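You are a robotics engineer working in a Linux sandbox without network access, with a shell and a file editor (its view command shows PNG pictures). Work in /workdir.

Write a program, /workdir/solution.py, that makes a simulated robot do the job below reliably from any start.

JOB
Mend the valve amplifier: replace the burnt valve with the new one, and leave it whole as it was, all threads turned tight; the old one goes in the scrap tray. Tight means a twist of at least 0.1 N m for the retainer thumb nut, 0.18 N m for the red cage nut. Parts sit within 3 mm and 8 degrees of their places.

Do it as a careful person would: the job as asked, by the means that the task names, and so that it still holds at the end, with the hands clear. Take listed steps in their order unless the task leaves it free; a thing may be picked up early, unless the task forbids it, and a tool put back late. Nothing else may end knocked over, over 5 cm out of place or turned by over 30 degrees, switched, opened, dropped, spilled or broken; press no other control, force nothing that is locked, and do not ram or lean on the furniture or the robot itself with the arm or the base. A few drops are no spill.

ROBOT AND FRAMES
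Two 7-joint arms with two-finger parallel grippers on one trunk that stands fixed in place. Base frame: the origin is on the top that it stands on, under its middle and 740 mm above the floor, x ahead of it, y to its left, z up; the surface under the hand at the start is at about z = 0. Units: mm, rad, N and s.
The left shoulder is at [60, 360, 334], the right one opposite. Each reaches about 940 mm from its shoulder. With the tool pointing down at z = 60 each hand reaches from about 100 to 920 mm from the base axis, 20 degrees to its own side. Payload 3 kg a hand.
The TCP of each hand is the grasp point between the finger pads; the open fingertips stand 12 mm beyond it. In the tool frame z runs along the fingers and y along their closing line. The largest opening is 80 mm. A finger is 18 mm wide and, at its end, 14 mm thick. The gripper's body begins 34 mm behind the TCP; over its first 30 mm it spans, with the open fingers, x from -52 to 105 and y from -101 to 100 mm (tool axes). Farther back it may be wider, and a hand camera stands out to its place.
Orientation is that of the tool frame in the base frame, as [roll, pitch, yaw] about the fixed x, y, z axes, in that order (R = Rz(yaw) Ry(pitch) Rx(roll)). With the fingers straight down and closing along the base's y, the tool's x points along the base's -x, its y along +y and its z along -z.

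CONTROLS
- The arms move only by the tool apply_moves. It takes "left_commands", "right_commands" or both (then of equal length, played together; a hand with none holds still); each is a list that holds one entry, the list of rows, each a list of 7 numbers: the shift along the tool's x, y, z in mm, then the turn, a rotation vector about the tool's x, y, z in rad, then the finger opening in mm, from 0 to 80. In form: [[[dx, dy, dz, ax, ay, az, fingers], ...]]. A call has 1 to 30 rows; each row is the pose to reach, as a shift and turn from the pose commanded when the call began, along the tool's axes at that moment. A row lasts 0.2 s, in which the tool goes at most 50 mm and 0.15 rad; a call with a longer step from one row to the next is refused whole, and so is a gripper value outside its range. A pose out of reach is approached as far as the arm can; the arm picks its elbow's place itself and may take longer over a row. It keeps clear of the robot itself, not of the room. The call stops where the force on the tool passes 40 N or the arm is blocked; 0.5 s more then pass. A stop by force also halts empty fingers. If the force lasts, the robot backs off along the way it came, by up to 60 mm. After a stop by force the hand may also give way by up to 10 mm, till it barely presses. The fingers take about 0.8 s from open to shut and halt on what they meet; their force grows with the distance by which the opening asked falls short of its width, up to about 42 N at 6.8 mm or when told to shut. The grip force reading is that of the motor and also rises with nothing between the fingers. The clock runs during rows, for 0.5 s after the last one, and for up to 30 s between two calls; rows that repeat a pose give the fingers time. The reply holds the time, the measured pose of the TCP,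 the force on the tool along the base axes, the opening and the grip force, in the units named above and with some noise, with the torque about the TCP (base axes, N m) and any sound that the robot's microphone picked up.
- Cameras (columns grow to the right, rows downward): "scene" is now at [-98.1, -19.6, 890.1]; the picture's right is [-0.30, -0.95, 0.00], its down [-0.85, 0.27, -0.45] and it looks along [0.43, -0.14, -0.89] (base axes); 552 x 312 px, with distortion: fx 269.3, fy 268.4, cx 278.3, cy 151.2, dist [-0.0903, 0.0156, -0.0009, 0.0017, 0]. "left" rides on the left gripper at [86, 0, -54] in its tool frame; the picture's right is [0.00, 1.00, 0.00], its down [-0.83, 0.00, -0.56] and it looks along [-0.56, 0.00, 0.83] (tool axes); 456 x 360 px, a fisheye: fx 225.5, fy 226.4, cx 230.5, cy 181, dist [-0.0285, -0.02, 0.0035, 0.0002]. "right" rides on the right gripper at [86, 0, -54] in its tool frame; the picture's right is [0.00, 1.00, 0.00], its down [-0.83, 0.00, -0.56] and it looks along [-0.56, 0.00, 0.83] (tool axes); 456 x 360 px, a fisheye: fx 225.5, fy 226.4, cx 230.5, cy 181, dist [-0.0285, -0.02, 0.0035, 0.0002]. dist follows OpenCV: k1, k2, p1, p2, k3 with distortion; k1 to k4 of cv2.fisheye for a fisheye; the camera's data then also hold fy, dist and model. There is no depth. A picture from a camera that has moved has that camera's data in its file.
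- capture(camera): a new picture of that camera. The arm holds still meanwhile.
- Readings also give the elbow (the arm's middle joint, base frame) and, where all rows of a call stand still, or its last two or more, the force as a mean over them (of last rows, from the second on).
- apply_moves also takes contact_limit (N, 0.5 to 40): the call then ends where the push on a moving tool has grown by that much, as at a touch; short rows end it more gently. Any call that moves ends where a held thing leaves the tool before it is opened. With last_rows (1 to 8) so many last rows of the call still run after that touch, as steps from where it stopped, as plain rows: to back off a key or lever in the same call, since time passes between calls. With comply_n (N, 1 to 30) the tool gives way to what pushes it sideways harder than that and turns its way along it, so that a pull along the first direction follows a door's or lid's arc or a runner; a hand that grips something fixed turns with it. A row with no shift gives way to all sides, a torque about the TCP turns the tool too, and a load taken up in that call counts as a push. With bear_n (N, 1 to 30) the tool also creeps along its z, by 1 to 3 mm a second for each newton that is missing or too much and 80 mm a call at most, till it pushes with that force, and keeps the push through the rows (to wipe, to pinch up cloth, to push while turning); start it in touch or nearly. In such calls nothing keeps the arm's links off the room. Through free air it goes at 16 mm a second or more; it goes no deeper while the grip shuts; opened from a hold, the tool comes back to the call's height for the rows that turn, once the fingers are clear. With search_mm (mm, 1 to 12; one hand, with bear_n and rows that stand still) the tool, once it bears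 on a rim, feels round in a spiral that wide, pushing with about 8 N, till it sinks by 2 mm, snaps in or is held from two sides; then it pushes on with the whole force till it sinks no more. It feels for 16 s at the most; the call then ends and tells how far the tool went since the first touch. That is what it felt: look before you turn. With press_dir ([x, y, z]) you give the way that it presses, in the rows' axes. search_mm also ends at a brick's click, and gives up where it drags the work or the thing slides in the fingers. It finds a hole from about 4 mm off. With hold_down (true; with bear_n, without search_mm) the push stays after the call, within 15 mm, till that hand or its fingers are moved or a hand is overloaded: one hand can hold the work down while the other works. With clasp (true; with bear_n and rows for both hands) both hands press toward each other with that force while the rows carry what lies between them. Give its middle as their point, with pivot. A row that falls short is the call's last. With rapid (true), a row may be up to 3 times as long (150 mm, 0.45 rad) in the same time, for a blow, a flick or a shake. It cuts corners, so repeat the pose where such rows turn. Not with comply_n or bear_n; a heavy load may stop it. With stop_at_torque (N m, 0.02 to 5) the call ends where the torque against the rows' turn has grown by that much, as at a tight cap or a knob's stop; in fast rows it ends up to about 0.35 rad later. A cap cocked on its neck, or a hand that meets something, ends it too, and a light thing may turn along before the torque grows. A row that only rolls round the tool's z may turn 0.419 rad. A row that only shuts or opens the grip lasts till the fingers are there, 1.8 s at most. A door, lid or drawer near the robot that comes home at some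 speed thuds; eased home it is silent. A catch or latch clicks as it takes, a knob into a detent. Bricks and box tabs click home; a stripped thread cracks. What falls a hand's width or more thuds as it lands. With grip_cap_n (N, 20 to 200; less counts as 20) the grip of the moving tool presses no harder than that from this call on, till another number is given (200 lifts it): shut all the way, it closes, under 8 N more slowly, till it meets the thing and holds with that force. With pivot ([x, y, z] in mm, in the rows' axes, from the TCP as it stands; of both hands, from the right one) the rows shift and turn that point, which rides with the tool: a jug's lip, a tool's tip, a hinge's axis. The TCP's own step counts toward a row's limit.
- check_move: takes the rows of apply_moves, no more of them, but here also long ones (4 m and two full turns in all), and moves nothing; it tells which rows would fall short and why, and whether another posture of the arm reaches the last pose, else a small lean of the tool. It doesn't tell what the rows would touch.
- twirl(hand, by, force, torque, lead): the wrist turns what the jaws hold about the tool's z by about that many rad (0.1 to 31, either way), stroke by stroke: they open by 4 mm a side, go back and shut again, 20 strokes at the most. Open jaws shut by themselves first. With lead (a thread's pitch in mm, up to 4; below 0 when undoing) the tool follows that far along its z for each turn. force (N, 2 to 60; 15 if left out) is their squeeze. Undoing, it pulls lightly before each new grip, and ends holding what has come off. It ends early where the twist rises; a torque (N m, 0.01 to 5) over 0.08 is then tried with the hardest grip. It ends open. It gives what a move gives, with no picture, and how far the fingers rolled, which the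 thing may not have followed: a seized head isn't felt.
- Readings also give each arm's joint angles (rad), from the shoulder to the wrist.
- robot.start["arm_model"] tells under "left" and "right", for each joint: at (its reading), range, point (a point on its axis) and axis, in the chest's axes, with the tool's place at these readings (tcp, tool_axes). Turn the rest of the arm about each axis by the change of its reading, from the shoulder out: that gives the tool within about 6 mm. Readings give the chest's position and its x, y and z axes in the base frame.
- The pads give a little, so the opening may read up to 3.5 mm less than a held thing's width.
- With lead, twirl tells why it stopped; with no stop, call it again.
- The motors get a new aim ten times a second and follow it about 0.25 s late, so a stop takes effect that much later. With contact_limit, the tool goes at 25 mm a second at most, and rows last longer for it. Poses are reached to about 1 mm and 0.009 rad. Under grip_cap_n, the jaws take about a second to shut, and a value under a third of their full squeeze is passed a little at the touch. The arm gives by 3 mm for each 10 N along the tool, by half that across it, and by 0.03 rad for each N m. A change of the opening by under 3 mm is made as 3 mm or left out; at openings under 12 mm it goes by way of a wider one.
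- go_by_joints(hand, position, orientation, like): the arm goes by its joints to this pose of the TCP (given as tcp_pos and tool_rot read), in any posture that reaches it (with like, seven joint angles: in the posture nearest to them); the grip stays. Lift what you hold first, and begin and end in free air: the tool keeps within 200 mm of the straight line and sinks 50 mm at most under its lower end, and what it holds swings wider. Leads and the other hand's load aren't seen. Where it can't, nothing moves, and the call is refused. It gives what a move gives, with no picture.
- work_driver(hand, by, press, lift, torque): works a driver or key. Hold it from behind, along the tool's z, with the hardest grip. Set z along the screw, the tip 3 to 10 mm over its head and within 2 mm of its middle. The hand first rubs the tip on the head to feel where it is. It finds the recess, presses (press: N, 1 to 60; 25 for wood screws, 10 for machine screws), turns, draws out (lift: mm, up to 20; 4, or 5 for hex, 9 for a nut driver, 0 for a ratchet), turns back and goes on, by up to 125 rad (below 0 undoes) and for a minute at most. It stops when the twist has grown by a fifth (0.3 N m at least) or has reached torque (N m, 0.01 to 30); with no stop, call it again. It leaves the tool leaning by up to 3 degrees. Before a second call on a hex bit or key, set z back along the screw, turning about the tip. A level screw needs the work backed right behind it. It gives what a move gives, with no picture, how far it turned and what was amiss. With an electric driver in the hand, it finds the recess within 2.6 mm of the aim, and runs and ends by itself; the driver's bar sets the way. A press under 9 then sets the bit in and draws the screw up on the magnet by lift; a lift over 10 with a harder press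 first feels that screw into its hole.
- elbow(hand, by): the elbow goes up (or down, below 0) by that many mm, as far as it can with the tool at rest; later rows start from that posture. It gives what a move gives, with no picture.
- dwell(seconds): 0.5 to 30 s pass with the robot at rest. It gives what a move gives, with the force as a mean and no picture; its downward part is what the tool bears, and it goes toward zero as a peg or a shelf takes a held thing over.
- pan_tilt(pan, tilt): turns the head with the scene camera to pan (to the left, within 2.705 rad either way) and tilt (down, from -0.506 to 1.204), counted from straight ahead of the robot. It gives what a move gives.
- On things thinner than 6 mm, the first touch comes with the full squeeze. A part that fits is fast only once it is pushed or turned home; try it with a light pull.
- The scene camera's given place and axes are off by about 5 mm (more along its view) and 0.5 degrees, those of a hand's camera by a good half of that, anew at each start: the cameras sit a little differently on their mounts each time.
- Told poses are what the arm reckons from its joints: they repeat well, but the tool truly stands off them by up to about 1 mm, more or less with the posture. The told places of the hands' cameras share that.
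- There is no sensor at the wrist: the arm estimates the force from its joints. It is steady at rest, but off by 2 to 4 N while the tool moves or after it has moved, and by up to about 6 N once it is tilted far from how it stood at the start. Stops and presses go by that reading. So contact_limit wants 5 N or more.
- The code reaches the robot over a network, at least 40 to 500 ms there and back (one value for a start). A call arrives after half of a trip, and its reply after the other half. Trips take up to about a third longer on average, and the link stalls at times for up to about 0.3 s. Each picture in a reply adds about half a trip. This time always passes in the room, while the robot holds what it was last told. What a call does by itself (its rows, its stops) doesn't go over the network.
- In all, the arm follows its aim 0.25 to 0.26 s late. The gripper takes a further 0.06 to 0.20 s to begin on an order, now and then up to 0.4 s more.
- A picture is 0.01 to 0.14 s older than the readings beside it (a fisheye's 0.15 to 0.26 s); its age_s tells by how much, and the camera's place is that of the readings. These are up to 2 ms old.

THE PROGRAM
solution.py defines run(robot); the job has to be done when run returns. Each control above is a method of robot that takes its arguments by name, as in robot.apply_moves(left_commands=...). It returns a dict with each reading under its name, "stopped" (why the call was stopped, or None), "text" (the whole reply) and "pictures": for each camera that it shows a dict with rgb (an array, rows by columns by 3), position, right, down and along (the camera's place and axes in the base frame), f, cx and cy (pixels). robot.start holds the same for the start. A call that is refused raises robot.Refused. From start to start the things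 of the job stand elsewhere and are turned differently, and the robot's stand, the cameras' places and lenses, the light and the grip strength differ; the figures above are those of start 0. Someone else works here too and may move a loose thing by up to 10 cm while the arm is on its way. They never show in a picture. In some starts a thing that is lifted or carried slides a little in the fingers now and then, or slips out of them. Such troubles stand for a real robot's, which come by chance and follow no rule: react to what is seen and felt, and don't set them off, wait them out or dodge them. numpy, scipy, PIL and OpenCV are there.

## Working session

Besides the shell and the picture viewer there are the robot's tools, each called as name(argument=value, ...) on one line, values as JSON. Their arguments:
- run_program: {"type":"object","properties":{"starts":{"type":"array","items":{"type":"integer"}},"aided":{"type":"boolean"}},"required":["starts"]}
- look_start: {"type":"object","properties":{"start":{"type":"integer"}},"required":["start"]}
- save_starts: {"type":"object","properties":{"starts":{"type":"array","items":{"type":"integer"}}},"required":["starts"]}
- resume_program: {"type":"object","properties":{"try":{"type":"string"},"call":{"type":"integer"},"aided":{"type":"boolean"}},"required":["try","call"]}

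Start 0 reads:
t: 0.0
left_tcp_pos: [566.3, 52.6, 348.9]
left_tool_rot: [3.141, -0.002, 3.141]
left_force: [0.0, 0.0, 0.0]
left_wrist_torque: [0.0, 0.0, 0.0]
left_grip_width: 80.1
left_grasp_force: 0.0
left_joint angles: [0.487, 0.122, 0.061, 1.869, -0.007, 1.152, 0.552]
left_elbow: [163.9, 299.0, 638.2]
right_tcp_pos: [425.0, -338.1, 435.5]
right_tool_rot: [-3.14, 0.002, -3.14]
right_force: [0.0, 0.0, 0.0]
right_wrist_torque: [0.0, 0.0, 0.0]
right_grip_width: 80.1
right_grasp_force: 0.0
right_joint angles: [0.028, -0.616, 0.026, 2.391, 0.014, 1.365, 0.044]
right_elbow: [-55.0, -361.1, 639.9]
chest position: [0.1, -0.0, 333.9]
chest axes: [[1.0, 0.0004, 0.0], [-0.0004, 1.0, 0.0], [0.0, 0.0, 1.0]]
head pan, tilt: [-0.305, 1.098]
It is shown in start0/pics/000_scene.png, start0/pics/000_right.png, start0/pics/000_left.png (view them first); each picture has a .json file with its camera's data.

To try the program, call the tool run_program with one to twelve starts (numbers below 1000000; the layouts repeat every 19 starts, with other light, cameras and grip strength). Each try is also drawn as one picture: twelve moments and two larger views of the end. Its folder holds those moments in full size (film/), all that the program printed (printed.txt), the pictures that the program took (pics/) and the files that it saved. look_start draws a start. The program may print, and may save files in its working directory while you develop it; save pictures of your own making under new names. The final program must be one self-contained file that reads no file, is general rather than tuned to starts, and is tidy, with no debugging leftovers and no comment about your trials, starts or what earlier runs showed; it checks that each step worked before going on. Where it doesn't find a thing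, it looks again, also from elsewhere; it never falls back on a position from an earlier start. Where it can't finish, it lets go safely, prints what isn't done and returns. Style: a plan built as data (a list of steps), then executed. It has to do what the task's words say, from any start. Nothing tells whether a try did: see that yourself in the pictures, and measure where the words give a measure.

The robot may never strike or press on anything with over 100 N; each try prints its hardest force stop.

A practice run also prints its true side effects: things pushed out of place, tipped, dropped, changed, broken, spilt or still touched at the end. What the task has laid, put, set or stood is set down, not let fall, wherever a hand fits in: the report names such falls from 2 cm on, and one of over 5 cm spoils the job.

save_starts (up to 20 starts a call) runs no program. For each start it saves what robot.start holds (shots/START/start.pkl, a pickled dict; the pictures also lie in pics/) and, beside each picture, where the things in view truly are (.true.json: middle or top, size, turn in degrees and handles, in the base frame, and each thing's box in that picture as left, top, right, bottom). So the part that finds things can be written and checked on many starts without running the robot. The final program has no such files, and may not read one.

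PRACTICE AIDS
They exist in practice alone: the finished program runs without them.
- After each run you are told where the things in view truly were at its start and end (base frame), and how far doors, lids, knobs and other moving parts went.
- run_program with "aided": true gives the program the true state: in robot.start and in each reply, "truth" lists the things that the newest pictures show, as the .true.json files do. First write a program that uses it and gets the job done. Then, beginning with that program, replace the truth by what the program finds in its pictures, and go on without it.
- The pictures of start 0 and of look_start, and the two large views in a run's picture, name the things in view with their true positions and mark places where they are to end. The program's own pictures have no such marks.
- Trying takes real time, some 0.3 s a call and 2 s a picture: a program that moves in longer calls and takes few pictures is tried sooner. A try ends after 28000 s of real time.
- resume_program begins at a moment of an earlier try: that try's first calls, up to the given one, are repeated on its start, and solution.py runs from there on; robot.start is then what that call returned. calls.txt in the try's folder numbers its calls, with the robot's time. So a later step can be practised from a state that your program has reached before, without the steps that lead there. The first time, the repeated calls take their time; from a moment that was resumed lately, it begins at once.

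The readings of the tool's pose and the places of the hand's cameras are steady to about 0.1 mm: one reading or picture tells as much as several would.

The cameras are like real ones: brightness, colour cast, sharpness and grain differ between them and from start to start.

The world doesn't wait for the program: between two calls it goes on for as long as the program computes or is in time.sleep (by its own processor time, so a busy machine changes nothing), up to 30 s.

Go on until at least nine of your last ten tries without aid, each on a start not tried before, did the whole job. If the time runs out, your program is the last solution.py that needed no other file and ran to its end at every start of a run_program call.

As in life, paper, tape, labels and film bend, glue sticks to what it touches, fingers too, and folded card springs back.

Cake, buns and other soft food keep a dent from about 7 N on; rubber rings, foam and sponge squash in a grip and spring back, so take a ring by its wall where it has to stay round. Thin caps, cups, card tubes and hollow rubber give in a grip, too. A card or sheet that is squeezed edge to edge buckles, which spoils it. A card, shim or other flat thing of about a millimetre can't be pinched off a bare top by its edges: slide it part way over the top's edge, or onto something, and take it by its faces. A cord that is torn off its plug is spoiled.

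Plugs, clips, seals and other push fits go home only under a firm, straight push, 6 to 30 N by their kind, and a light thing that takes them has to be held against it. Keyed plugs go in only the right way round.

```bash
cd /workdir; ls -laR . | head -50; cat start0/pics/*.json; nproc; python3 -c "import numpy, scipy, cv2, PIL; print(numpy.__version__, scipy.__version__, cv2.__version__, PIL.__version__)"; python3 --version
```

```text
.:
total 16
drwxr-xr-x  4 agent agent 4096 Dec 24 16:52 .
drwxr-xr-x 22 root  root  4096 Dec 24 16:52 ..
drwxr-xr-x  2 agent agent 4096 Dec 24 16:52 pics
drwxr-xr-x  3 agent agent 4096 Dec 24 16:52 start0

./pics:
total 8
drwxr-xr-x 2 agent agent 4096 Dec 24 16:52 .
drwxr-xr-x 4 agent agent 4096 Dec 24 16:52 ..

./start0:
total 12
drwxr-xr-x 3 agent agent 4096 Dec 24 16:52 .
drwxr-xr-x 4 agent agent 4096 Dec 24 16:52 ..
drwxr-xr-x 2 agent agent 4096 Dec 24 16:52 pics

./start0/pics:
total 820
drwxr-xr-x 2 agent agent   4096 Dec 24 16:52 .
drwxr-xr-x 3 agent agent   4096 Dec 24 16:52 ..
-rw-r--r-- 1 agent agent    266 Jan  1  1970 000_left.json
-rw-r--r-- 1 agent agent 261900 Jan  1  1970 000_left.png
-rw-r--r-- 1 agent agent    268 Jan  1  1970 000_right.json
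-rw-r--r-- 1 agent agent 262187 Jan  1  1970 000_right.png
-rw-r--r-- 1 agent agent    275 Jan  1  1970 000_scene.json
-rw-r--r-- 1 agent agent 288327 Jan  1  1970 000_scene.png
{"position": [480.5, 53.1, 403.5], "right": [0.0006, 1.0, -0.0009], "down": [0.8277, 0.0001, 0.5612], "along": [0.5612, -0.001, -0.8277], "f": 225.5, "cx": 230.5, "cy": 181.0, "fy": 226.4, "dist": [-0.0285, -0.02, 0.0035, 0.0002], "model": "fisheye", "age_s": 0.202}{"position": [340.1, -338.6, 489.4], "right": [0.0006, 1.0, -0.0021], "down": [0.826, 0.0007, 0.5636], "along": [0.5636, -0.0021, -0.8261], "f": 225.5, "cx": 230.5, "cy": 181.0, "fy": 226.4, "dist": [-0.0285, -0.02, 0.0035, 0.0002], "model": "fisheye", "age_s": 0.237}{"position": [-98.1, -19.6, 890.1], "right": [-0.3003, -0.9538, 0.0], "down": [-0.8494, 0.2674, -0.4549], "along": [0.4339, -0.1366, -0.8905], "f": 269.3, "cx": 278.3, "cy": 151.2, "fy": 268.4, "dist": [-0.0903, 0.0156, -0.0009, 0.0017, 0], "model": "radial", "age_s": 0.042}2
2.3.5 1.16.1 4.12.0 12.3.0
Python 3.13.15
```

View /workdir/start0/pics/000_scene.png

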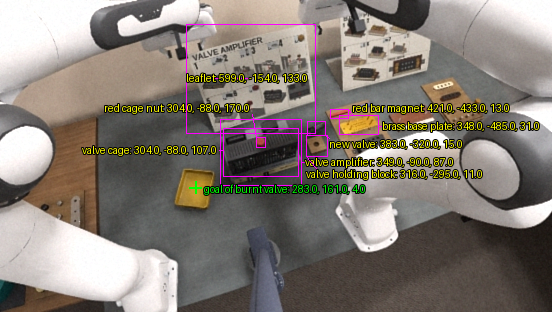

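View /workdir/start0/pics/000_left.png

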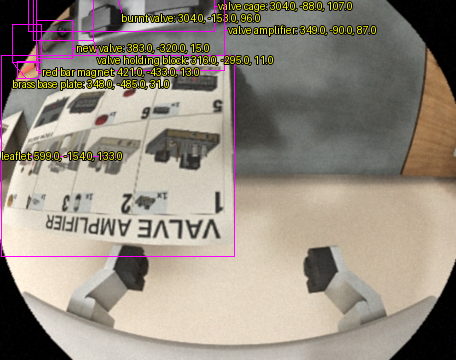

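View /workdir/start0/pics/000_right.png

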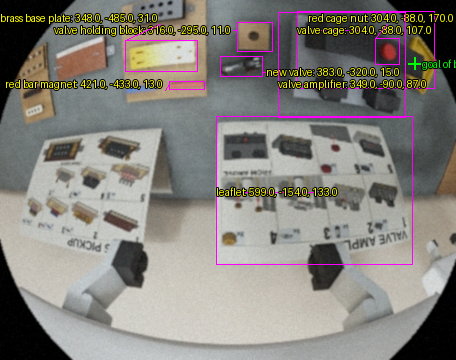

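save_starts(starts=[0,1,2,3,4,5,6,7,8,9,10,11,12,13,14,15,16,17,18])

```text
shots/0: start.pkl, pics/000_scene.true.json, pics/000_right.true.json, pics/000_left.true.json
shots/1: start.pkl, pics/000_scene.true.json, pics/000_right.true.json, pics/000_left.true.json
shots/2: start.pkl, pics/000_scene.true.json, pics/000_right.true.json, pics/000_left.true.json
shots/3: start.pkl, pics/000_scene.true.json, pics/000_right.true.json, pics/000_left.true.json
shots/4: start.pkl, pics/000_scene.true.json, pics/000_right.true.json, pics/000_left.true.json
shots/5: start.pkl, pics/000_scene.true.json, pics/000_right.true.json, pics/000_left.true.json
shots/6: start.pkl, pics/000_scene.true.json, pics/000_right.true.json, pics/000_left.true.json
shots/7: start.pkl, pics/000_scene.true.json, pics/000_right.true.json, pics/000_left.true.json
shots/8: start.pkl, pics/000_scene.true.json, pics/000_right.true.json, pics/000_left.true.json
shots/9: start.pkl, pics/000_scene.true.json, pics/000_right.true.json, pics/000_left.true.json
shots/10: start.pkl, pics/000_scene.true.json, pics/000_right.true.json, pics/000_left.true.json
shots/11: start.pkl, pics/000_scene.true.json, pics/000_right.true.json, pics/000_left.true.json
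shots/12: start.pkl, pics/000_scene.true.json, pics/000_right.true.json, pics/000_left.true.json
shots/13: start.pkl, pics/000_scene.true.json, pics/000_right.true.json, pics/000_left.true.json
shots/14: start.pkl, pics/000_scene.true.json, pics/000_right.true.json, pics/000_left.true.json
shots/15: start.pkl, pics/000_scene.true.json, pics/000_right.true.json, pics/000_left.true.json
shots/16: start.pkl, pics/000_scene.true.json, pics/000_right.true.json, pics/000_left.true.json
shots/17: start.pkl, pics/000_scene.true.json, pics/000_right.true.json, pics/000_left.true.json
shots/18: start.pkl, pics/000_scene.true.json, pics/000_right.true.json, pics/000_left.true.json
```

look_start(start=1)

```text
t: 0.0
left_tcp_pos: [476.6, 472.3, 394.1]
left_tool_rot: [3.141, 0.0, 3.14]
left_force: [0.0, 0.0, 0.0]
left_wrist_torque: [0.0, 0.0, 0.0]
left_grip_width: 80.2
left_grasp_force: 0.1
left_joint angles: [-0.225, -0.396, -0.033, 2.321, -0.014, 1.215, -0.253]
left_elbow: [14.9, 351.9, 656.9]
right_tcp_pos: [614.8, -31.0, 407.6]
right_tool_rot: [-3.141, 0.003, -3.14]
right_force: [0.0, 0.0, 0.0]
right_wrist_torque: [0.0, 0.0, 0.0]
right_grip_width: 80.2
right_grasp_force: 0.1
right_joint angles: [0.466, 0.271, 0.082, 1.518, -0.023, 1.351, 0.548]
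right_elbow: [203.0, -280.0, 617.1]
chest position: [-0.1, 0.1, 333.9]
chest axes: [[1.0, 0.0, 0.0], [0.0, 1.0, 0.0], [0.0, 0.0, 1.0]]
head pan, tilt: [0.297, 1.176]
pictures: runs/002_start1/pics/000_scene.png, runs/002_start1/pics/000_right.png, runs/002_start1/pics/000_left.png
```

```bash
cd /workdir; cat shots/0/pics/000_scene.true.json; echo; cat shots/0/pics/000_left.true.json; echo; python3 -c "
import pickle
d=pickle.load(open('shots/0/start.pkl','rb'))
for k,v in d.items():
    if k=='pictures':
        for c,p in v.items(): print(c,{a:(b if a!='rgb' else b.shape) for a,b in p.items()})
    else: print(k,repr(v))
"; ls shots/0/pics
```

```text
{"time_s": 0.0, "things": [{"name": "valve cage", "centre": [304.0, -88.0, 107.0], "size": [224.0, 54.0, 109.0], "yaw": -90.0, "tilt": 0, "foot_top_z": [52.0, 161.0], "box": [223, 128, 298, 176]}, {"name": "new valve", "centre": [383.0, -320.0, 15.0], "size": [32.0, 32.0, 85.0], "yaw": -158.0, "tilt": 93, "foot_top_z": [-8.0, 38.0], "box": [307, 121, 325, 135]}, {"name": "red cage nut", "centre": [304.0, -88.0, 170.0], "size": [28.0, 28.0, 17.0], "yaw": -90.0, "tilt": 0, "foot_top_z": [161.0, 178.0], "box": [256, 137, 265, 147]}, {"name": "burnt valve", "centre": [304.0, -153.0, 96.0], "size": [32.0, 32.0, 85.0], "yaw": -90.0, "tilt": 0, "foot_top_z": [53.0, 139.0]}, {"name": "scrap", "top": [283.0, 161.0, 4.0], "size": [104.0, 124.0], "yaw": -114.0}, {"name": "leaflet", "centre": [599.0, -154.0, 133.0], "size": [420.0, 193.0, 265.0], "yaw": -87.0, "tilt": 0, "foot_top_z": [0.0, 265.0], "box": [186, 24, 315, 133]}, {"name": "valve amplifier", "centre": [349.0, -90.0, 87.0], "size": [250.0, 175.0, 174.0], "yaw": -90.0, "tilt": 0, "foot_top_z": [0.0, 174.0], "box": [220, 119, 301, 185]}, {"name": "red bar magnet", "centre":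 [421.0, -433.0, 13.0], "size": [74.0, 11.0, 10.0], "yaw": -90.0, "tilt": 0, "foot_top_z": [8.0, 18.0], "box": [330, 109, 348, 118]}, {"name": "valve holding block", "centre": [316.0, -295.0, 11.0], "size": [60.0, 60.0, 21.0], "yaw": -90.0, "tilt": 0, "foot_top_z": [0.0, 21.0], "box": [306, 135, 327, 156]}, {"name": "brass base plate", "centre": [348.0, -485.0, 31.0], "size": [144.0, 50.0, 32.0], "yaw": -90.0, "tilt": 0, "foot_top_z": [15.0, 47.0], "box": [339, 115, 378, 134]}]}
{"time_s": 0.0, "things": [{"name": "valve cage", "centre": [304.0, -88.0, 107.0], "size": [224.0, 54.0, 109.0], "yaw": -90.0, "tilt": 0, "foot_top_z": [52.0, 161.0], "box": [28, -60, 214, 31]}, {"name": "new valve", "centre": [383.0, -320.0, 15.0], "size": [32.0, 32.0, 85.0], "yaw": -158.0, "tilt": 93, "foot_top_z": [-8.0, 38.0], "box": [36, 20, 72, 58]}, {"name": "red cage nut", "centre": [304.0, -88.0, 170.0], "size": [28.0, 28.0, 17.0], "yaw": -90.0, "tilt": 0, "foot_top_z": [161.0, 178.0]}, {"name": "burnt valve", "centre": [304.0, -153.0, 96.0], "size": [32.0, 32.0, 85.0], "yaw": -90.0, "tilt": 0, "foot_top_z": [53.0, 139.0], "box": [75, -35, 117, -5]}, {"name": "scrap", "top": [283.0, 161.0, 4.0], "size": [104.0, 124.0], "yaw": -114.0}, {"name": "leaflet", "centre": [599.0, -154.0, 133.0], "size": [420.0, 193.0, 265.0], "yaw": -87.0, "tilt": 0, "foot_top_z": [0.0, 265.0], "box": [1, 55, 234, 256]}, {"name": "valve amplifier", "centre": [349.0, -90.0, 87.0], "size": [250.0, 175.0, 174.0], "yaw": -90.0, "tilt": 0, "foot_top_z": [0.0, 174.0], "box": [36, -60, 224, 70]}, {"name": "red bar magnet", "centre": [421.0, -433.0, 13.0], "size": [74.0, 11.0, 10.0], "yaw": -90.0, "tilt": 0, "foot_top_z": [8.0, 18.0], "box": [17, 61, 38, 78]}, {"name": "valve holding block", "centre": [316.0, -295.0, 11.0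], "size": [60.0, 60.0, 21.0], "yaw": -90.0, "tilt": 0, "foot_top_z": [0.0, 21.0], "box": [33, -18, 93, 40]}, {"name": "brass base plate", "centre": [348.0, -485.0, 31.0], "size": [144.0, 50.0, 32.0], "yaw": -90.0, "tilt": 0, "foot_top_z": [15.0, 47.0], "box": [12, 24, 41, 62]}]}
stopped None
text 't: 0.0\nleft_tcp_pos: [566.3, 52.6, 348.9]\nleft_tool_rot: [3.141, -0.002, 3.141]\nleft_force: [0.0, 0.0, 0.0]\nleft_wrist_torque: [0.0, 0.0, 0.0]\nleft_grip_width: 80.1\nleft_grasp_force: 0.0\nleft_joint angles: [0.487, 0.122, 0.061, 1.869, -0.007, 1.152, 0.552]\nleft_elbow: [163.9, 299.0, 638.2]\nright_tcp_pos: [425.0, -338.1, 435.5]\nright_tool_rot: [-3.14, 0.002, -3.14]\nright_force: [0.0, 0.0, 0.0]\nright_wrist_torque: [0.0, 0.0, 0.0]\nright_grip_width: 80.1\nright_grasp_force: 0.0\nright_joint angles: [0.028, -0.616, 0.026, 2.391, 0.014, 1.365, 0.044]\nright_elbow: [-55.0, -361.1, 639.9]\nchest position: [0.1, -0.0, 333.9]\nchest axes: [[1.0, 0.0004, 0.0], [-0.0004, 1.0, 0.0], [0.0, 0.0, 1.0]]\nhead pan, tilt: [-0.305, 1.098]'
t 0.0
left_tcp_pos [566.3, 52.6, 348.9]
left_tool_rot [3.141, -0.002, 3.141]
left_force [0.0, 0.0, 0.0]
left_wrist_torque [0.0, 0.0, 0.0]
left_grip_width 80.1
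left_grasp_force 0.0
left_joint angles [0.487, 0.122, 0.061, 1.869, -0.007, 1.152, 0.552]
left_elbow [163.9, 299.0, 638.2]
right_tcp_pos [425.0, -338.1, 435.5]
right_tool_rot [-3.14, 0.002, -3.14]
right_force [0.0, 0.0, 0.0]
right_wrist_torque [0.0, 0.0, 0.0]
right_grip_width 80.1
right_grasp_force 0.0
right_joint angles [0.028, -0.616, 0.026, 2.391, 0.014, 1.365, 0.044]
right_elbow [-55.0, -361.1, 639.9]
chest position [0.1, -0.0, 333.9]
chest axes [[1.0, 0.0004, 0.0], [-0.0004, 1.0, 0.0], [0.0, 0.0, 1.0]]
head pan, tilt [-0.305, 1.098]
scene {'position': array([-98.1, -19.6, 890.1]), 'right': array([-0.3003, -0.9538,  0.    ]), 'down': array([-0.8494,  0.2674, -0.4549]), 'along': array([ 0.4339, -0.1366, -0.8905]), 'f': 269.3, 'cx': 278.3, 'cy': 151.2, 'fy': 268.4, 'dist': array([-0.0903,  0.0156, -0.0009,  0.0017,  0.    ]), 'model': 'radial', 'age_s': 0.042, 'rgb': (312, 552, 3)}
right {'position': array([ 340.1, -338.6,  489.4]), 'right': array([ 6.0e-04,  1.0e+00, -2.1e-03]), 'down': array([8.260e-01, 7.000e-04, 5.636e-01]), 'along': array([ 0.5636, -0.0021, -0.8261]), 'f': 225.5, 'cx': 230.5, 'cy': 181.0, 'fy': 226.4, 'dist': array([-0.0285, -0.02  ,  0.0035,  0.0002]), 'model': 'fisheye', 'age_s': 0.237, 'rgb': (360, 456, 3)}
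left {'position': array([480.5,  53.1, 403.5]), 'right': array([ 6.e-04,  1.e+00, -9.e-04]), 'down': array([8.277e-01, 1.000e-04, 5.612e-01]), 'along': array([ 0.5612, -0.001 , -0.8277]), 'f': 225.5, 'cx': 230.5, 'cy': 181.0, 'fy': 226.4, 'dist': array([-0.0285, -0.02  ,  0.0035,  0.0002]), 'model': 'fisheye', 'age_s': 0.202, 'rgb': (360, 456, 3)}
arm_model {'left': {'at': [0.48677, 0.12235, 0.06178, 1.86925, -0.00698, 1.15244, 0.55135], 'range': [[-2.86234, 2.86234], [-1.72788, 1.72788], [-2.86234, 2.86234], [0.10472, 3.03687], [-2.86234, 2.86234], [-0.57596, 3.12414], [-3.64774, 2.07694]], 'point': [[60.0, 360.0, 0.0], [60.0, 360.0, 0.0], [94.1, 342.0, 313.7], [164.0, 299.2, 303.6], [491.6, 98.5, 222.1], [491.6, 98.5, 222.1], [566.3, 52.4, 115.0]], 'axis': [[0.0, 0.0, -1.0], [0.4678, 0.8838, 0.0], [-0.1079, 0.0571, -0.9925], [0.521, 0.8535, -0.0075], [-0.7775, 0.4783, 0.4083], [0.5235, 0.8521, -0.0012], [0.0025, -0.0001, 1.0]], 'slides': [False, False, False, False, False, False, False], 'tcp': [566.0, 52.5, 15.0], 'tool_axes': [[-1.0, -0.0005, 0.0025], [-0.0005, 1.0, 0.0001], [-0.0025, 0.0001, -1.0]]}, 'right': {'at': [0.02705, -0.6161, 0.02583, 2.3911, 0.01414, 1.36555, 0.04451], 'range': [[-2.86234, 2.86234], [-1.72788, 1.72788], [-2.86234, 2.86234], [0.10472, 3.03687], [-2.86234, 2.86234], [-0.57596, 3.12414], [-3.64774, 2.07694]], 'point': [[60.0, -360.0, 0.0], [60.0, -360.0, 0.0], [-122.5, -365.0, 257.9], [-55.3, -361.0, 305.6], [337.0, -342.1, 308.5], [337.0, -342.1, 308.5], [425.0, -338.2, 201.6]], 'axis': [[0.0, 0.0, 1.0], [-0.0271, 0.9996, 0.0], [-0.5777, -0.0157, 0.8161], [-0.0481, 0.9987, -0.0149], [0.9782, 0.0441, -0.2029], [-0.0452, 0.999, -0.001], [0.001, -0.0009, -1.0]], 'slides': [False, False, False, False, False, False, False], 'tcp': [425.1, -338.3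, 101.6], 'tool_axes': [[-1.0, -0.0008, -0.001], [-0.0008, 1.0, -0.0009], [0.001, -0.0009, -1.0]]}}
000_left.json
000_left.png
000_left.true.json
000_right.json
000_right.png
000_right.true.json
000_scene.json
000_scene.png
000_scene.true.json
```

View /workdir/runs/002_start1/pics/000_scene.png

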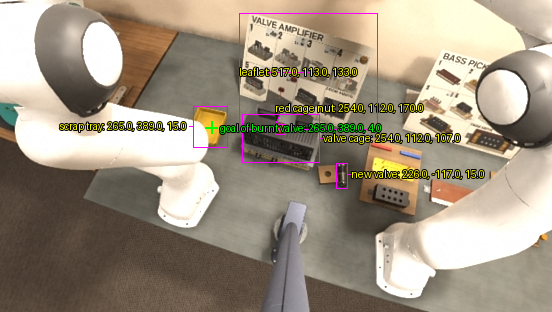

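```bash
cd /workdir; mkdir -p dev; cat > dev/overview.py <<'E'
import pickle, json, numpy as np, cv2
ims=[]
for s in range(19):
    d=pickle.load(open(f'shots/{s}/start.pkl','rb'))
    T={}
    for c in ('scene','left','right'):
        for t in json.load(open(f'shots/{s}/pics/000_{c}.true.json'))['things']:
            T[t['name']]=t
    print('==',s,'L',d['left_tcp_pos'],'R',d['right_tcp_pos'],'head',d['head pan, tilt'], 'cam',d['pictures']['scene']['position'], d['pictures']['scene']['f'],d['pictures']['left']['f'])
    for k in sorted(T):
        t=T[k]; print('   ',k,t.get('centre',t.get('top')),t['size'],t['yaw'],t.get('tilt'))
    im=d['pictures']['scene']['rgb'][:,:,::-1].copy()
    cv2.putText(im,str(s),(5,25),0,0.8,(0,0,255),2)
    ims.append(im)
ims.append(np.zeros_like(ims[0]))
cv2.imwrite('dev/ov1.png',np.vstack([np.hstack(ims[i:i+3]) for i in (0,3,6)]))
ims.append(np.zeros_like(ims[0]))
cv2.imwrite('dev/ov2.png',np.vstack([np.hstack(ims[i:i+3]) for i in (9,12,15,18)]))
E
python3 dev/overview.py
```

```text
== 0 L [566.3, 52.6, 348.9] R [425.0, -338.1, 435.5] head [-0.305, 1.098] cam [-98.1 -19.6 890.1] 269.3 225.5
    brass base plate [348.0, -485.0, 31.0] [144.0, 50.0, 32.0] -90.0 0
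    burnt valve [304.0, -153.0, 96.0] [32.0, 32.0, 85.0] -90.0 0
    leaflet [599.0, -154.0, 133.0] [420.0, 193.0, 265.0] -87.0 0
    new valve [383.0, -320.0, 15.0] [32.0, 32.0, 85.0] -158.0 93
    red bar magnet [421.0, -433.0, 13.0] [74.0, 11.0, 10.0] -90.0 0
    red cage nut [304.0, -88.0, 170.0] [28.0, 28.0, 17.0] -90.0 0
    scrap [283.0, 161.0, 4.0] [104.0, 124.0] -114.0 None
    valve amplifier [349.0, -90.0, 87.0] [250.0, 175.0, 174.0] -90.0 0
    valve cage [304.0, -88.0, 107.0] [224.0, 54.0, 109.0] -90.0 0
    valve holding block [316.0, -295.0, 11.0] [60.0, 60.0, 21.0] -90.0 0
== 1 L [476.6, 472.3, 394.1] R [614.8, -31.0, 407.6] head [0.297, 1.176] cam [-103.5   17.2  885.2] 268.9 225.5
    burnt valve [254.0, 47.0, 96.0] [32.0, 32.0, 85.0] -90.0 0
    leaflet [517.0, 113.0, 133.0] [420.0, 193.0, 265.0] -94.0 0
    new valve [226.0, -117.0, 15.0] [32.0, 32.0, 85.0] 110.0 93
    red cage nut [254.0, 112.0, 170.0] [28.0, 28.0, 17.0] -90.0 0
    scrap [265.0, 389.0, 4.0] [104.0, 124.0] -87.0 None
    scrap tray [265.0, 389.0, 15.0] [110.0, 130.0, 30.0] -87.0 0
    valve cage [254.0, 112.0, 107.0] [224.0, 54.0, 109.0] -90.0 0
== 2 L [524.3, 194.0, 343.9] R [476.6, -207.0, 375.5] head [-0.204, 1.155] cam [-100.6  -12.3  886.5] 232.5 225.5
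    blue bar magnet [421.0, -437.0, 13.0] [74.0, 11.0, 10.0] -90.0 0
    brass base plate [348.0, -385.0, 31.0] [144.0, 50.0, 32.0] -90.0 0
    burnt valve [304.0, -53.0, 96.0] [32.0, 32.0, 85.0] -90.0 0
    cover board [331.0, -385.0, 8.0] [190.0, 240.0, 15.0] -90.0 0
    leaflet [618.0, 119.0, 133.0] [420.0, 193.0, 265.0] -91.0 0
    new valve [345.0, -251.0, 15.0] [32.0, 32.0, 85.0] -83.0 93
    red bar magnet [421.0, -333.0, 13.0] [74.0, 11.0, 10.0] -90.0 0
    red cage nut [304.0, 12.0, 170.0] [28.0, 28.0, 17.0] -90.0 0
    scrap [317.0, 248.0, 4.0] [104.0, 124.0] -89.0 None
    scrap tray [317.0, 248.0, 15.0] [110.0, 130.0, 30.0] -89.0 0
    valve amplifier [349.0, 10.0, 87.0] [250.0, 175.0, 174.0] -90.0 0
    valve cage [304.0, 12.0, 107.0] [224.0, 54.0, 109.0] -90.0 0
    valve holding block [316.0, -195.0, 11.0] [60.0, 60.0, 21.0] -90.0 0
== 3 L [654.2, 42.3, 335.3] R [469.4, -342.2, 339.9] head [0.133, 1.168] cam [-100.9    7.8  885.7] 261.5 225.5
    blue bar magnet [421.0, -537.0, 13.0] [74.0, 11.0, 10.0] -90.0 0
    brass base plate [348.0, -485.0, 31.0] [144.0, 50.0, 32.0] -90.0 0
    cover board [331.0, -485.0, 8.0] [190.0, 240.0, 15.0] -90.0 0
    leaflet [586.0, -97.0, 133.0] [420.0, 193.0, 265.0] -99.0 0
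    new valve [205.0, -142.0, 15.0] [32.0, 32.0, 85.0] -129.0 93
    pickup cover [248.0, -485.0, 25.0] [143.0, 50.0, 33.0] -90.0 0
    red bar magnet [421.0, -433.0, 13.0] [74.0, 11.0, 10.0] -90.0 0
    red cage nut [304.0, -88.0, 170.0] [28.0, 28.0, 17.0] -90.0 0
    scrap [354.0, 178.0, 4.0] [104.0, 124.0] -90.0 None
    valve amplifier [349.0, -90.0, 87.0] [250.0, 175.0, 174.0] -90.0 0
    valve cage [304.0, -88.0, 107.0] [224.0, 54.0, 109.0] -90.0 0
    valve holding block [316.0, -295.0, 11.0] [60.0, 60.0, 21.0] -90.0 0
== 4 L [657.5, 215.1, 395.4] R [567.2, -396.5, 395.1] head [0.028, 1.15] cam [-99.    1.6 886.9] 277.4 225.5
    blue bar magnet [421.0, -487.0, 13.0] [74.0, 11.0, 10.0] -90.0 0
    brass base plate [348.0, -435.0, 31.0] [144.0, 50.0, 32.0] -90.0 0
    burnt valve [304.0, -103.0, 96.0] [32.0, 32.0, 85.0] -90.0 0
    leaflet [620.0, -660.0, 133.0] [420.0, 193.0, 265.0] -90.0 0
    new valve [212.0, -113.0, 15.0] [32.0, 32.0, 85.0] -80.0 93
    red bar magnet [421.0, -383.0, 13.0] [74.0, 11.0, 10.0] -90.0 0
    red cage nut [304.0, -38.0, 170.0] [28.0, 28.0, 17.0] -90.0 0
    scrap [359.0, 206.0, 4.0] [104.0, 124.0] -100.0 None
    valve cage [304.0, -38.0, 107.0] [224.0, 54.0, 109.0] -90.0 0
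== 5 L [518.2, 182.4, 387.5] R [544.7, -302.9, 432.8] head [0.058, 1.108] cam [-95.9   3.7 889.4] 268.2 225.5
    burnt valve [254.0, -53.0, 96.0] [32.0, 32.0, 85.0] -90.0 0
    leaflet [515.0, -13.0, 133.0] [420.0, 193.0, 265.0] -90.0 0
    new valve [230.0, -249.0, 15.0] [32.0, 32.0, 85.0] 90.0 93
    red cage nut [254.0, 12.0, 170.0] [28.0, 28.0, 17.0] -90.0 0
    scrap [309.0, 267.0, 4.0] [104.0, 124.0] -55.0 None
    scrap tray [309.0, 267.0, 15.0] [110.0, 130.0, 30.0] -55.0 0
    valve amplifier [299.0, 10.0, 87.0] [250.0, 175.0, 174.0] -90.0 0
    valve cage [254.0, 12.0, 107.0] [224.0, 54.0, 109.0] -90.0 0
== 6 L [604.0, 59.8, 333.2] R [593.8, -339.4, 370.2] head [0.009, 1.093] cam [-9.470e+01  6.000e-01  8.905e+02] 257.9 225.5
    blue bar magnet [421.0, -487.0, 13.0] [74.0, 11.0, 10.0] -90.0 0
    brass base plate [348.0, -435.0, 31.0] [144.0, 50.0, 32.0] -90.0 0
    burnt valve [304.0, -103.0, 96.0] [32.0, 32.0, 85.0] -90.0 0
    leaflet [620.0, -660.0, 133.0] [420.0, 193.0, 265.0] -90.0 0
    new valve [314.0, -214.0, 15.0] [32.0, 32.0, 85.0] 170.0 93
    red bar magnet [421.0, -383.0, 13.0] [74.0, 11.0, 10.0] -90.0 0
    red cage nut [304.0, -38.0, 170.0] [28.0, 28.0, 17.0] -90.0 0
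    scrap [361.0, 220.0, 4.0] [104.0, 124.0] -112.0 None
    scrap tray [361.0, 220.0, 15.0] [110.0, 130.0, 30.0] -112.0 0
    valve amplifier [349.0, -40.0, 87.0] [250.0, 175.0, 174.0] -90.0 0
    valve cage [304.0, -38.0, 107.0] [224.0, 54.0, 109.0] -90.0 0
== 7 L [483.2, 44.9, 417.7] R [433.3, -354.5, 345.8] head [0.093, 1.061] cam [-92.8   6.2 892.6] 248.8 225.5
    blue bar magnet [371.0, -487.0, 13.0] [74.0, 11.0, 10.0] -90.0 0
    brass base plate [298.0, -435.0, 31.0] [144.0, 50.0, 32.0] -90.0 0
    burnt valve [254.0, -103.0, 96.0] [32.0, 32.0, 85.0] -90.0 0
    cover board [281.0, -435.0, 8.0] [190.0, 240.0, 15.0] -90.0 0
    leaflet [570.0, -660.0, 133.0] [420.0, 193.0, 265.0] -90.0 0
    new valve [414.0, -234.0, 15.0] [32.0, 32.0, 85.0] 7.0 91
    pickup cover [198.0, -435.0, 25.0] [143.0, 50.0, 33.0] -90.0 0
    red bar magnet [371.0, -383.0, 13.0] [74.0, 11.0, 10.0] -90.0 0
    red cage nut [254.0, -38.0, 170.0] [28.0, 28.0, 17.0] -90.0 0
    scrap [232.0, 230.0, 4.0] [104.0, 124.0] -91.0 None
    valve amplifier [299.0, -40.0, 87.0] [250.0, 175.0, 174.0] -90.0 0
    valve cage [254.0, -38.0, 107.0] [224.0, 54.0, 109.0] -90.0 0
    valve holding block [353.0, -245.0, 11.0] [60.0, 60.0, 21.0] -99.0 0
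== 8 L [535.5, 233.9, 426.3] R [550.1, -214.5, 374.6] head [0.033, 1.133] cam [-97.7   2.  887.9] 247.8 225.5
    blue bar magnet [421.0, -387.0, 13.0] [74.0, 11.0, 10.0] -90.0 0
    brass base plate [348.0, -335.0, 31.0] [144.0, 50.0, 32.0] -90.0 0
    burnt valve [304.0, -3.0, 96.0] [32.0, 32.0, 85.0] -90.0 0
    cover board [331.0, -335.0, 8.0] [190.0, 240.0, 15.0] -90.0 0
    leaflet [613.0, 18.0, 133.0] [420.0, 193.0, 265.0] -89.0 0
    new valve [213.0, -118.0, 15.0] [32.0, 32.0, 85.0] 102.0 92
    red bar magnet [421.0, -283.0, 13.0] [74.0, 11.0, 10.0] -90.0 0
    red cage nut [304.0, 62.0, 170.0] [28.0, 28.0, 17.0] -90.0 0
    scrap [328.0, 282.0, 4.0] [104.0, 124.0] -76.0 None
    valve cage [304.0, 62.0, 107.0] [224.0, 54.0, 109.0] -90.0 0
== 9 L [628.3, 164.6, 373.0] R [554.4, -233.0, 364.0] head [-0.122, 1.091] cam [-95.2  -8.1 890.6] 233.9 225.5
    blue bar magnet [421.0, -437.0, 13.0] [74.0, 11.0, 10.0] -90.0 0
    brass base plate [348.0, -385.0, 31.0] [144.0, 50.0, 32.0] -90.0 0
    burnt valve [304.0, -53.0, 96.0] [32.0, 32.0, 85.0] -90.0 0
    leaflet [579.0, -41.0, 133.0] [420.0, 193.0, 265.0] -97.0 0
    new valve [374.0, -184.0, 15.0] [32.0, 32.0, 85.0] 168.0 93
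    red bar magnet [421.0, -333.0, 13.0] [74.0, 11.0, 10.0] -90.0 0
    red cage nut [304.0, 12.0, 170.0] [28.0, 28.0, 17.0] -90.0 0
    scrap [334.0, 224.0, 4.0] [104.0, 124.0] -89.0 None
    valve cage [304.0, 12.0, 107.0] [224.0, 54.0, 109.0] -90.0 0
    valve holding block [316.0, -195.0, 11.0] [60.0, 60.0, 21.0] -90.0 0
== 10 L [587.3, 229.3, 406.9] R [498.2, -193.1, 357.5] head [0.002, 1.122] cam [-9.690e+01  1.000e-01  8.885e+02] 264.4 225.5
    blue bar magnet [421.0, -437.0, 13.0] [74.0, 11.0, 10.0] -90.0 0
    brass base plate [348.0, -385.0, 31.0] [144.0, 50.0, 32.0] -90.0 0
    burnt valve [304.0, -53.0, 96.0] [32.0, 32.0, 85.0] -90.0 0
    cover board [331.0, -385.0, 8.0] [190.0, 240.0, 15.0] -90.0 0
    leaflet [581.0, -31.0, 133.0] [420.0, 193.0, 265.0] -95.0 0
    new valve [329.0, -167.0, 15.0] [32.0, 32.0, 85.0] -87.0 93
    red bar magnet [421.0, -333.0, 13.0] [74.0, 11.0, 10.0] -90.0 0
    red cage nut [304.0, 12.0, 170.0] [28.0, 28.0, 17.0] -90.0 0
    scrap [322.0, 279.0, 4.0] [104.0, 124.0] -70.0 None
    valve amplifier [349.0, 10.0, 87.0] [250.0, 175.0, 174.0] -90.0 0
    valve cage [304.0, 12.0, 107.0] [224.0, 54.0, 109.0] -90.0 0
    valve holding block [385.0, -221.0, 11.0] [60.0, 60.0, 21.0] -112.0 0
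== 11 L [475.5, 96.8, 350.7] R [487.5, -347.2, 430.4] head [-0.197, 1.143] cam [-99.6 -12.  887.2] 240.5 225.5
    burnt valve [254.0, -103.0, 96.0] [32.0, 32.0, 85.0] -90.0 0
    leaflet [549.0, 27.0, 133.0] [420.0, 193.0, 265.0] -86.0 0
    new valve [339.0, -276.0, 15.0] [32.0, 32.0, 85.0] 12.0 93
    red bar magnet [371.0, -383.0, 13.0] [74.0, 11.0, 10.0] -90.0 0
    red cage nut [254.0, -38.0, 170.0] [28.0, 28.0, 17.0] -90.0 0
    scrap [306.0, 231.0, 4.0] [104.0, 124.0] -82.0 None
    scrap tray [306.0, 231.0, 15.0] [110.0, 130.0, 30.0] -82.0 0
    valve amplifier [299.0, -40.0, 87.0] [250.0, 175.0, 174.0] -90.0 0
    valve cage [254.0, -38.0, 107.0] [224.0, 54.0, 109.0] -90.0 0
== 12 L [638.8, 282.3, 378.8] R [582.4, -231.2, 434.4] head [0.532, 1.134] cam [-106.4   31.6  887.8] 295.5 225.5
    burnt valve [304.0, -53.0, 96.0] [32.0, 32.0, 85.0] -90.0 0
    leaflet [590.0, -46.0, 133.0] [420.0, 193.0, 265.0] -84.0 0
    new valve [226.0, -14.0, 15.0] [32.0, 32.0, 85.0] -8.0 93
    red cage nut [304.0, 12.0, 170.0] [28.0, 28.0, 17.0] -90.0 0
    scrap [318.0, 279.0, 4.0] [104.0, 124.0] -102.0 None
    valve cage [304.0, 12.0, 107.0] [224.0, 54.0, 109.0] -90.0 0
== 13 L [434.1, 512.4, 386.7] R [484.5, -6.9, 398.4] head [0.389, 1.107] cam [-100.6   24.3  889.6] 277.4 225.5
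    burnt valve [254.0, 47.0, 96.0] [32.0, 32.0, 85.0] -90.0 0
    leaflet [552.0, 223.0, 133.0] [420.0, 193.0, 265.0] -91.0 0
    new valve [143.0, 58.0, 15.0] [32.0, 32.0, 85.0] -84.0 93
    red cage nut [254.0, 112.0, 170.0] [28.0, 28.0, 17.0] -90.0 0
    scrap [323.0, 374.0, 4.0] [104.0, 124.0] -128.0 None
    scrap tray [323.0, 374.0, 15.0] [110.0, 130.0, 30.0] -128.0 0
    valve amplifier [298.0, 110.0, 87.0] [250.0, 175.0, 174.0] -90.0 0
    valve cage [254.0, 112.0, 107.0] [224.0, 54.0, 109.0] -90.0 0
== 14 L [478.9, 78.7, 418.4] R [485.0, -248.3, 420.6] head [0.564, 1.201] cam [-111.6   30.5  883.9] 265.8 225.5
    burnt valve [254.0, -103.0, 96.0] [32.0, 32.0, 85.0] -90.0 0
    leaflet [534.0, -131.0, 133.0] [420.0, 193.0, 265.0] -91.0 0
    new valve [152.0, -58.0, 15.0] [32.0, 32.0, 85.0] -158.0 93
    red bar magnet [371.0, -383.0, 13.0] [74.0, 11.0, 10.0] -90.0 0
    red cage nut [254.0, -38.0, 170.0] [28.0, 28.0, 17.0] -90.0 0
    scrap [227.0, 199.0, 4.0] [104.0, 124.0] -90.0 None
    valve amplifier [299.0, -40.0, 87.0] [250.0, 175.0, 174.0] -90.0 0
    valve cage [254.0, -38.0, 107.0] [224.0, 54.0, 109.0] -90.0 0
== 15 L [578.9, 191.2, 345.4] R [527.2, -268.1, 386.9] head [-0.054, 1.119] cam [-96.7  -3.5 888.8] 236.6 225.5
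    blue bar magnet [421.0, -437.0, 13.0] [74.0, 11.0, 10.0] -90.0 0
    brass base plate [348.0, -385.0, 31.0] [144.0, 50.0, 32.0] -90.0 0
    burnt valve [304.0, -53.0, 96.0] [32.0, 32.0, 85.0] -90.0 0
    cover board [331.0, -385.0, 8.0] [190.0, 240.0, 15.0] -90.0 0
    leaflet [580.0, -49.0, 133.0] [420.0, 193.0, 265.0] -92.0 0
    new valve [345.0, -254.0, 15.0] [32.0, 32.0, 85.0] -77.0 93
    red bar magnet [421.0, -333.0, 13.0] [74.0, 11.0, 10.0] -90.0 0
    red cage nut [304.0, 12.0, 170.0] [28.0, 28.0, 17.0] -90.0 0
    scrap [335.0, 286.0, 4.0] [104.0, 124.0] -69.0 None
    scrap tray [335.0, 286.0, 15.0] [110.0, 130.0, 30.0] -69.0 0
    valve amplifier [349.0, 10.0, 87.0] [250.0, 175.0, 174.0] -90.0 0
    valve cage [304.0, 12.0, 107.0] [224.0, 54.0, 109.0] -90.0 0
    valve holding block [316.0, -195.0, 11.0] [60.0, 60.0, 21.0] -90.0 0
== 16 L [416.2, 300.9, 347.4] R [631.6, -163.5, 357.5] head [0.208, 1.147] cam [-100.    12.6  887.1] 268.6 225.5
    leaflet [523.0, -29.0, 133.0] [420.0, 193.0, 265.0] -93.0 0
    new valve [171.0, -111.0, 15.0] [32.0, 32.0, 85.0] -162.0 93
    red bar magnet [371.0, -283.0, 13.0] [74.0, 11.0, 10.0] -90.0 0
    red cage nut [254.0, 62.0, 170.0] [28.0, 28.0, 17.0] -90.0 0
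    scrap [406.0, 313.0, 4.0] [104.0, 124.0] -94.0 None
    scrap tray [406.0, 313.0, 15.0] [110.0, 130.0, 30.0] -94.0 0
    valve amplifier [299.0, 60.0, 87.0] [250.0, 175.0, 174.0] -90.0 0Traceback (most recent call last):
  File "/workdir/dev/overview.py", line 11, in <module>
    t=T[k]; print('   ',k,t.get('centre',t.get('top')),t['size'],t['yaw'],t.get('tilt'))
                                                       ~^^^^^^^^
KeyError: 'size'
```

View /workdir/dev/ov1.png

```text
The path /workdir/dev/ov1.png does not exist. Please provide a valid path.
```

View /workdir/dev/ov2.png

```text
The path /workdir/dev/ov2.png does not exist. Please provide a valid path.
```

```bash
cd /workdir; sed -i "s/t=T\[k\]; print.*/t=T[k]; print('   ',{a:b for a,b in t.items() if a not in ('box','foot_top_z')})/" dev/overview.py; python3 dev/overview.py | sed -n '/== 16/,$p'
```

```text
== 16 L [416.2, 300.9, 347.4] R [631.6, -163.5, 357.5] head [0.208, 1.147] cam [-100.    12.6  887.1] 268.6 225.5
    {'name': 'leaflet', 'centre': [523.0, -29.0, 133.0], 'size': [420.0, 193.0, 265.0], 'yaw': -93.0, 'tilt': 0}
    {'name': 'new valve', 'centre': [171.0, -111.0, 15.0], 'size': [32.0, 32.0, 85.0], 'yaw': -162.0, 'tilt': 93}
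    {'name': 'red bar magnet', 'centre': [371.0, -283.0, 13.0], 'size': [74.0, 11.0, 10.0], 'yaw': -90.0, 'tilt': 0}
    {'name': 'red cage nut', 'centre': [254.0, 62.0, 170.0], 'size': [28.0, 28.0, 17.0], 'yaw': -90.0, 'tilt': 0}
    {'name': 'scrap', 'top': [406.0, 313.0, 4.0], 'size': [104.0, 124.0], 'yaw': -94.0}
    {'name': 'scrap tray', 'centre': [406.0, 313.0, 15.0], 'size': [110.0, 130.0, 30.0], 'yaw': -94.0, 'tilt': 0}
    {'name': 'valve amplifier', 'centre': [299.0, 60.0, 87.0], 'size': [250.0, 175.0, 174.0], 'yaw': -90.0, 'tilt': 0}
    {'name': 'valve amplifier tone knob', 'centre': [203.0, 65.0, 32.0], 'handles': [[201.0, 65.0, 32.0]], 'moves': 'turns', 'axis': [1.0, 0.0, 0.0], 'pivot': [211.0, 65.0, 32.0], 'now': 0.0, 'shut_open': [0.0, 300.0]}
    {'name': 'valve amplifier volume knob', 'centre': [203.0, 122.0, 32.0], 'handles': [[201.0, 122.0, 32.0]], 'moves': 'turns', 'axis': [1.0, 0.0, 0.0], 'pivot': [211.0, 122.0, 32.0], 'now': 0.0, 'shut_open': [0.0, 300.0]}
    {'name': 'valve cage', 'centre': [254.0, 62.0, 107.0], 'size': [224.0, 54.0, 109.0], 'yaw': -90.0, 'tilt': 0}
== 17 L [514.7, -12.0, 403.0] R [430.7, -357.7, 335.7] head [-0.054, 1.105] cam [-95.8  -3.5 889.7] 280.2 225.5
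    {'name': 'blue bar magnet', 'centre': [421.0, -537.0, 13.0], 'size': [74.0, 11.0, 10.0], 'yaw': -90.0, 'tilt': 0}
    {'name': 'brass base plate', 'centre': [348.0, -485.0, 31.0], 'size': [144.0, 50.0, 32.0], 'yaw': -90.0, 'tilt': 0}
    {'name': 'burnt valve', 'centre': [304.0, -153.0, 96.0], 'size': [32.0, 32.0, 85.0], 'yaw': -90.0, 'tilt': 0}
    {'name': 'cover board', 'centre': [331.0, -485.0, 8.0], 'size': [190.0, 240.0, 15.0], 'yaw': -90.0, 'tilt': 0}
    {'name': 'leaflet', 'centre': [575.0, -31.0, 133.0], 'size': [420.0, 193.0, 265.0], 'yaw': -86.0, 'tilt': 0}
    {'name': 'new valve', 'centre': [203.0, -257.0, 15.0], 'size': [32.0, 32.0, 85.0], 'yaw': 159.0, 'tilt': 93}
    {'name': 'pickup cover', 'centre': [248.0, -485.0, 25.0], 'size': [143.0, 50.0, 33.0], 'yaw': -90.0, 'tilt': 0}
    {'name': 'red bar magnet', 'centre': [421.0, -433.0, 13.0], 'size': [74.0, 11.0, 10.0], 'yaw': -90.0, 'tilt': 0}
    {'name': 'red cage nut', 'centre': [304.0, -88.0, 170.0], 'size': [28.0, 28.0, 17.0], 'yaw': -90.0, 'tilt': 0}
    {'name': 'scrap', 'top': [296.0, 155.0, 4.0], 'size': [104.0, 124.0], 'yaw': -75.0}
    {'name': 'valve amplifier', 'centre': [349.0, -90.0, 87.0], 'size': [250.0, 175.0, 174.0], 'yaw': -90.0, 'tilt': 0}
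    {'name': 'valve amplifier tone knob', 'centre': [253.0, -85.0, 32.0], 'handles': [[251.0, -85.0, 32.0]], 'moves': 'turns', 'axis': [1.0, 0.0, 0.0], 'pivot': [261.0, -85.0, 32.0], 'now': 0.0, 'shut_open': [0.0, 300.0]}
    {'name': 'valve cage', 'centre': [304.0, -88.0, 107.0], 'size': [224.0, 54.0, 109.0], 'yaw': -90.0, 'tilt': 0}
    {'name': 'valve holding block', 'centre': [316.0, -295.0, 11.0], 'size': [60.0, 60.0, 21.0], 'yaw': -90.0, 'tilt': 0}
== 18 L [518.9, 77.3, 331.0] R [551.3, -406.6, 358.2] head [-0.127, 1.166] cam [-100.6   -7.6  885.9] 249.0 225.5
    {'name': 'blue bar magnet', 'centre': [371.0, -487.0, 13.0], 'size': [74.0, 11.0, 10.0], 'yaw': -90.0, 'tilt': 0}
    {'name': 'brass base plate', 'centre': [298.0, -435.0, 31.0], 'size': [144.0, 50.0, 32.0], 'yaw': -90.0, 'tilt': 0}
    {'name': 'burnt valve', 'centre': [254.0, -103.0, 96.0], 'size': [32.0, 32.0, 85.0], 'yaw': -90.0, 'tilt': 0}
    {'name': 'cover board', 'centre': [281.0, -435.0, 8.0], 'size': [190.0, 240.0, 15.0], 'yaw': -90.0, 'tilt': 0}
    {'name': 'leaflet', 'centre': [570.0, -660.0, 133.0], 'size': [420.0, 193.0, 265.0], 'yaw': -90.0, 'tilt': 0}
    {'name': 'new valve', 'centre': [187.0, -248.0, 15.0], 'size': [32.0, 32.0, 85.0], 'yaw': -11.0, 'tilt': 92}
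    {'name': 'red bar magnet', 'centre': [371.0, -383.0, 13.0], 'size': [74.0, 11.0, 10.0], 'yaw': -90.0, 'tilt': 0}
    {'name': 'red cage nut', 'centre': [254.0, -38.0, 170.0], 'size': [28.0, 28.0, 17.0], 'yaw': -90.0, 'tilt': 0}
    {'name': 'scrap', 'top': [291.0, 238.0, 4.0], 'size': [104.0, 124.0], 'yaw': -118.0}
    {'name': 'scrap tray', 'centre': [291.0, 238.0, 15.0], 'size': [110.0, 130.0, 30.0], 'yaw': -118.0, 'tilt': 0}
    {'name': 'valve amplifier', 'centre': [299.0, -40.0, 87.0], 'size': [250.0, 175.0, 174.0], 'yaw': -90.0, 'tilt': 0}
    {'name': 'valve amplifier tone knob', 'centre': [203.0, -35.0, 32.0], 'handles': [[201.0, -35.0, 32.0]], 'moves': 'turns', 'axis': [1.0, 0.0, 0.0], 'pivot': [211.0, -35.0, 32.0], 'now': 0.0, 'shut_open': [0.0, 300.0]}
    {'name': 'valve cage', 'centre': [254.0, -38.0, 107.0], 'size': [224.0, 54.0, 109.0], 'yaw': -90.0, 'tilt': 0}
```

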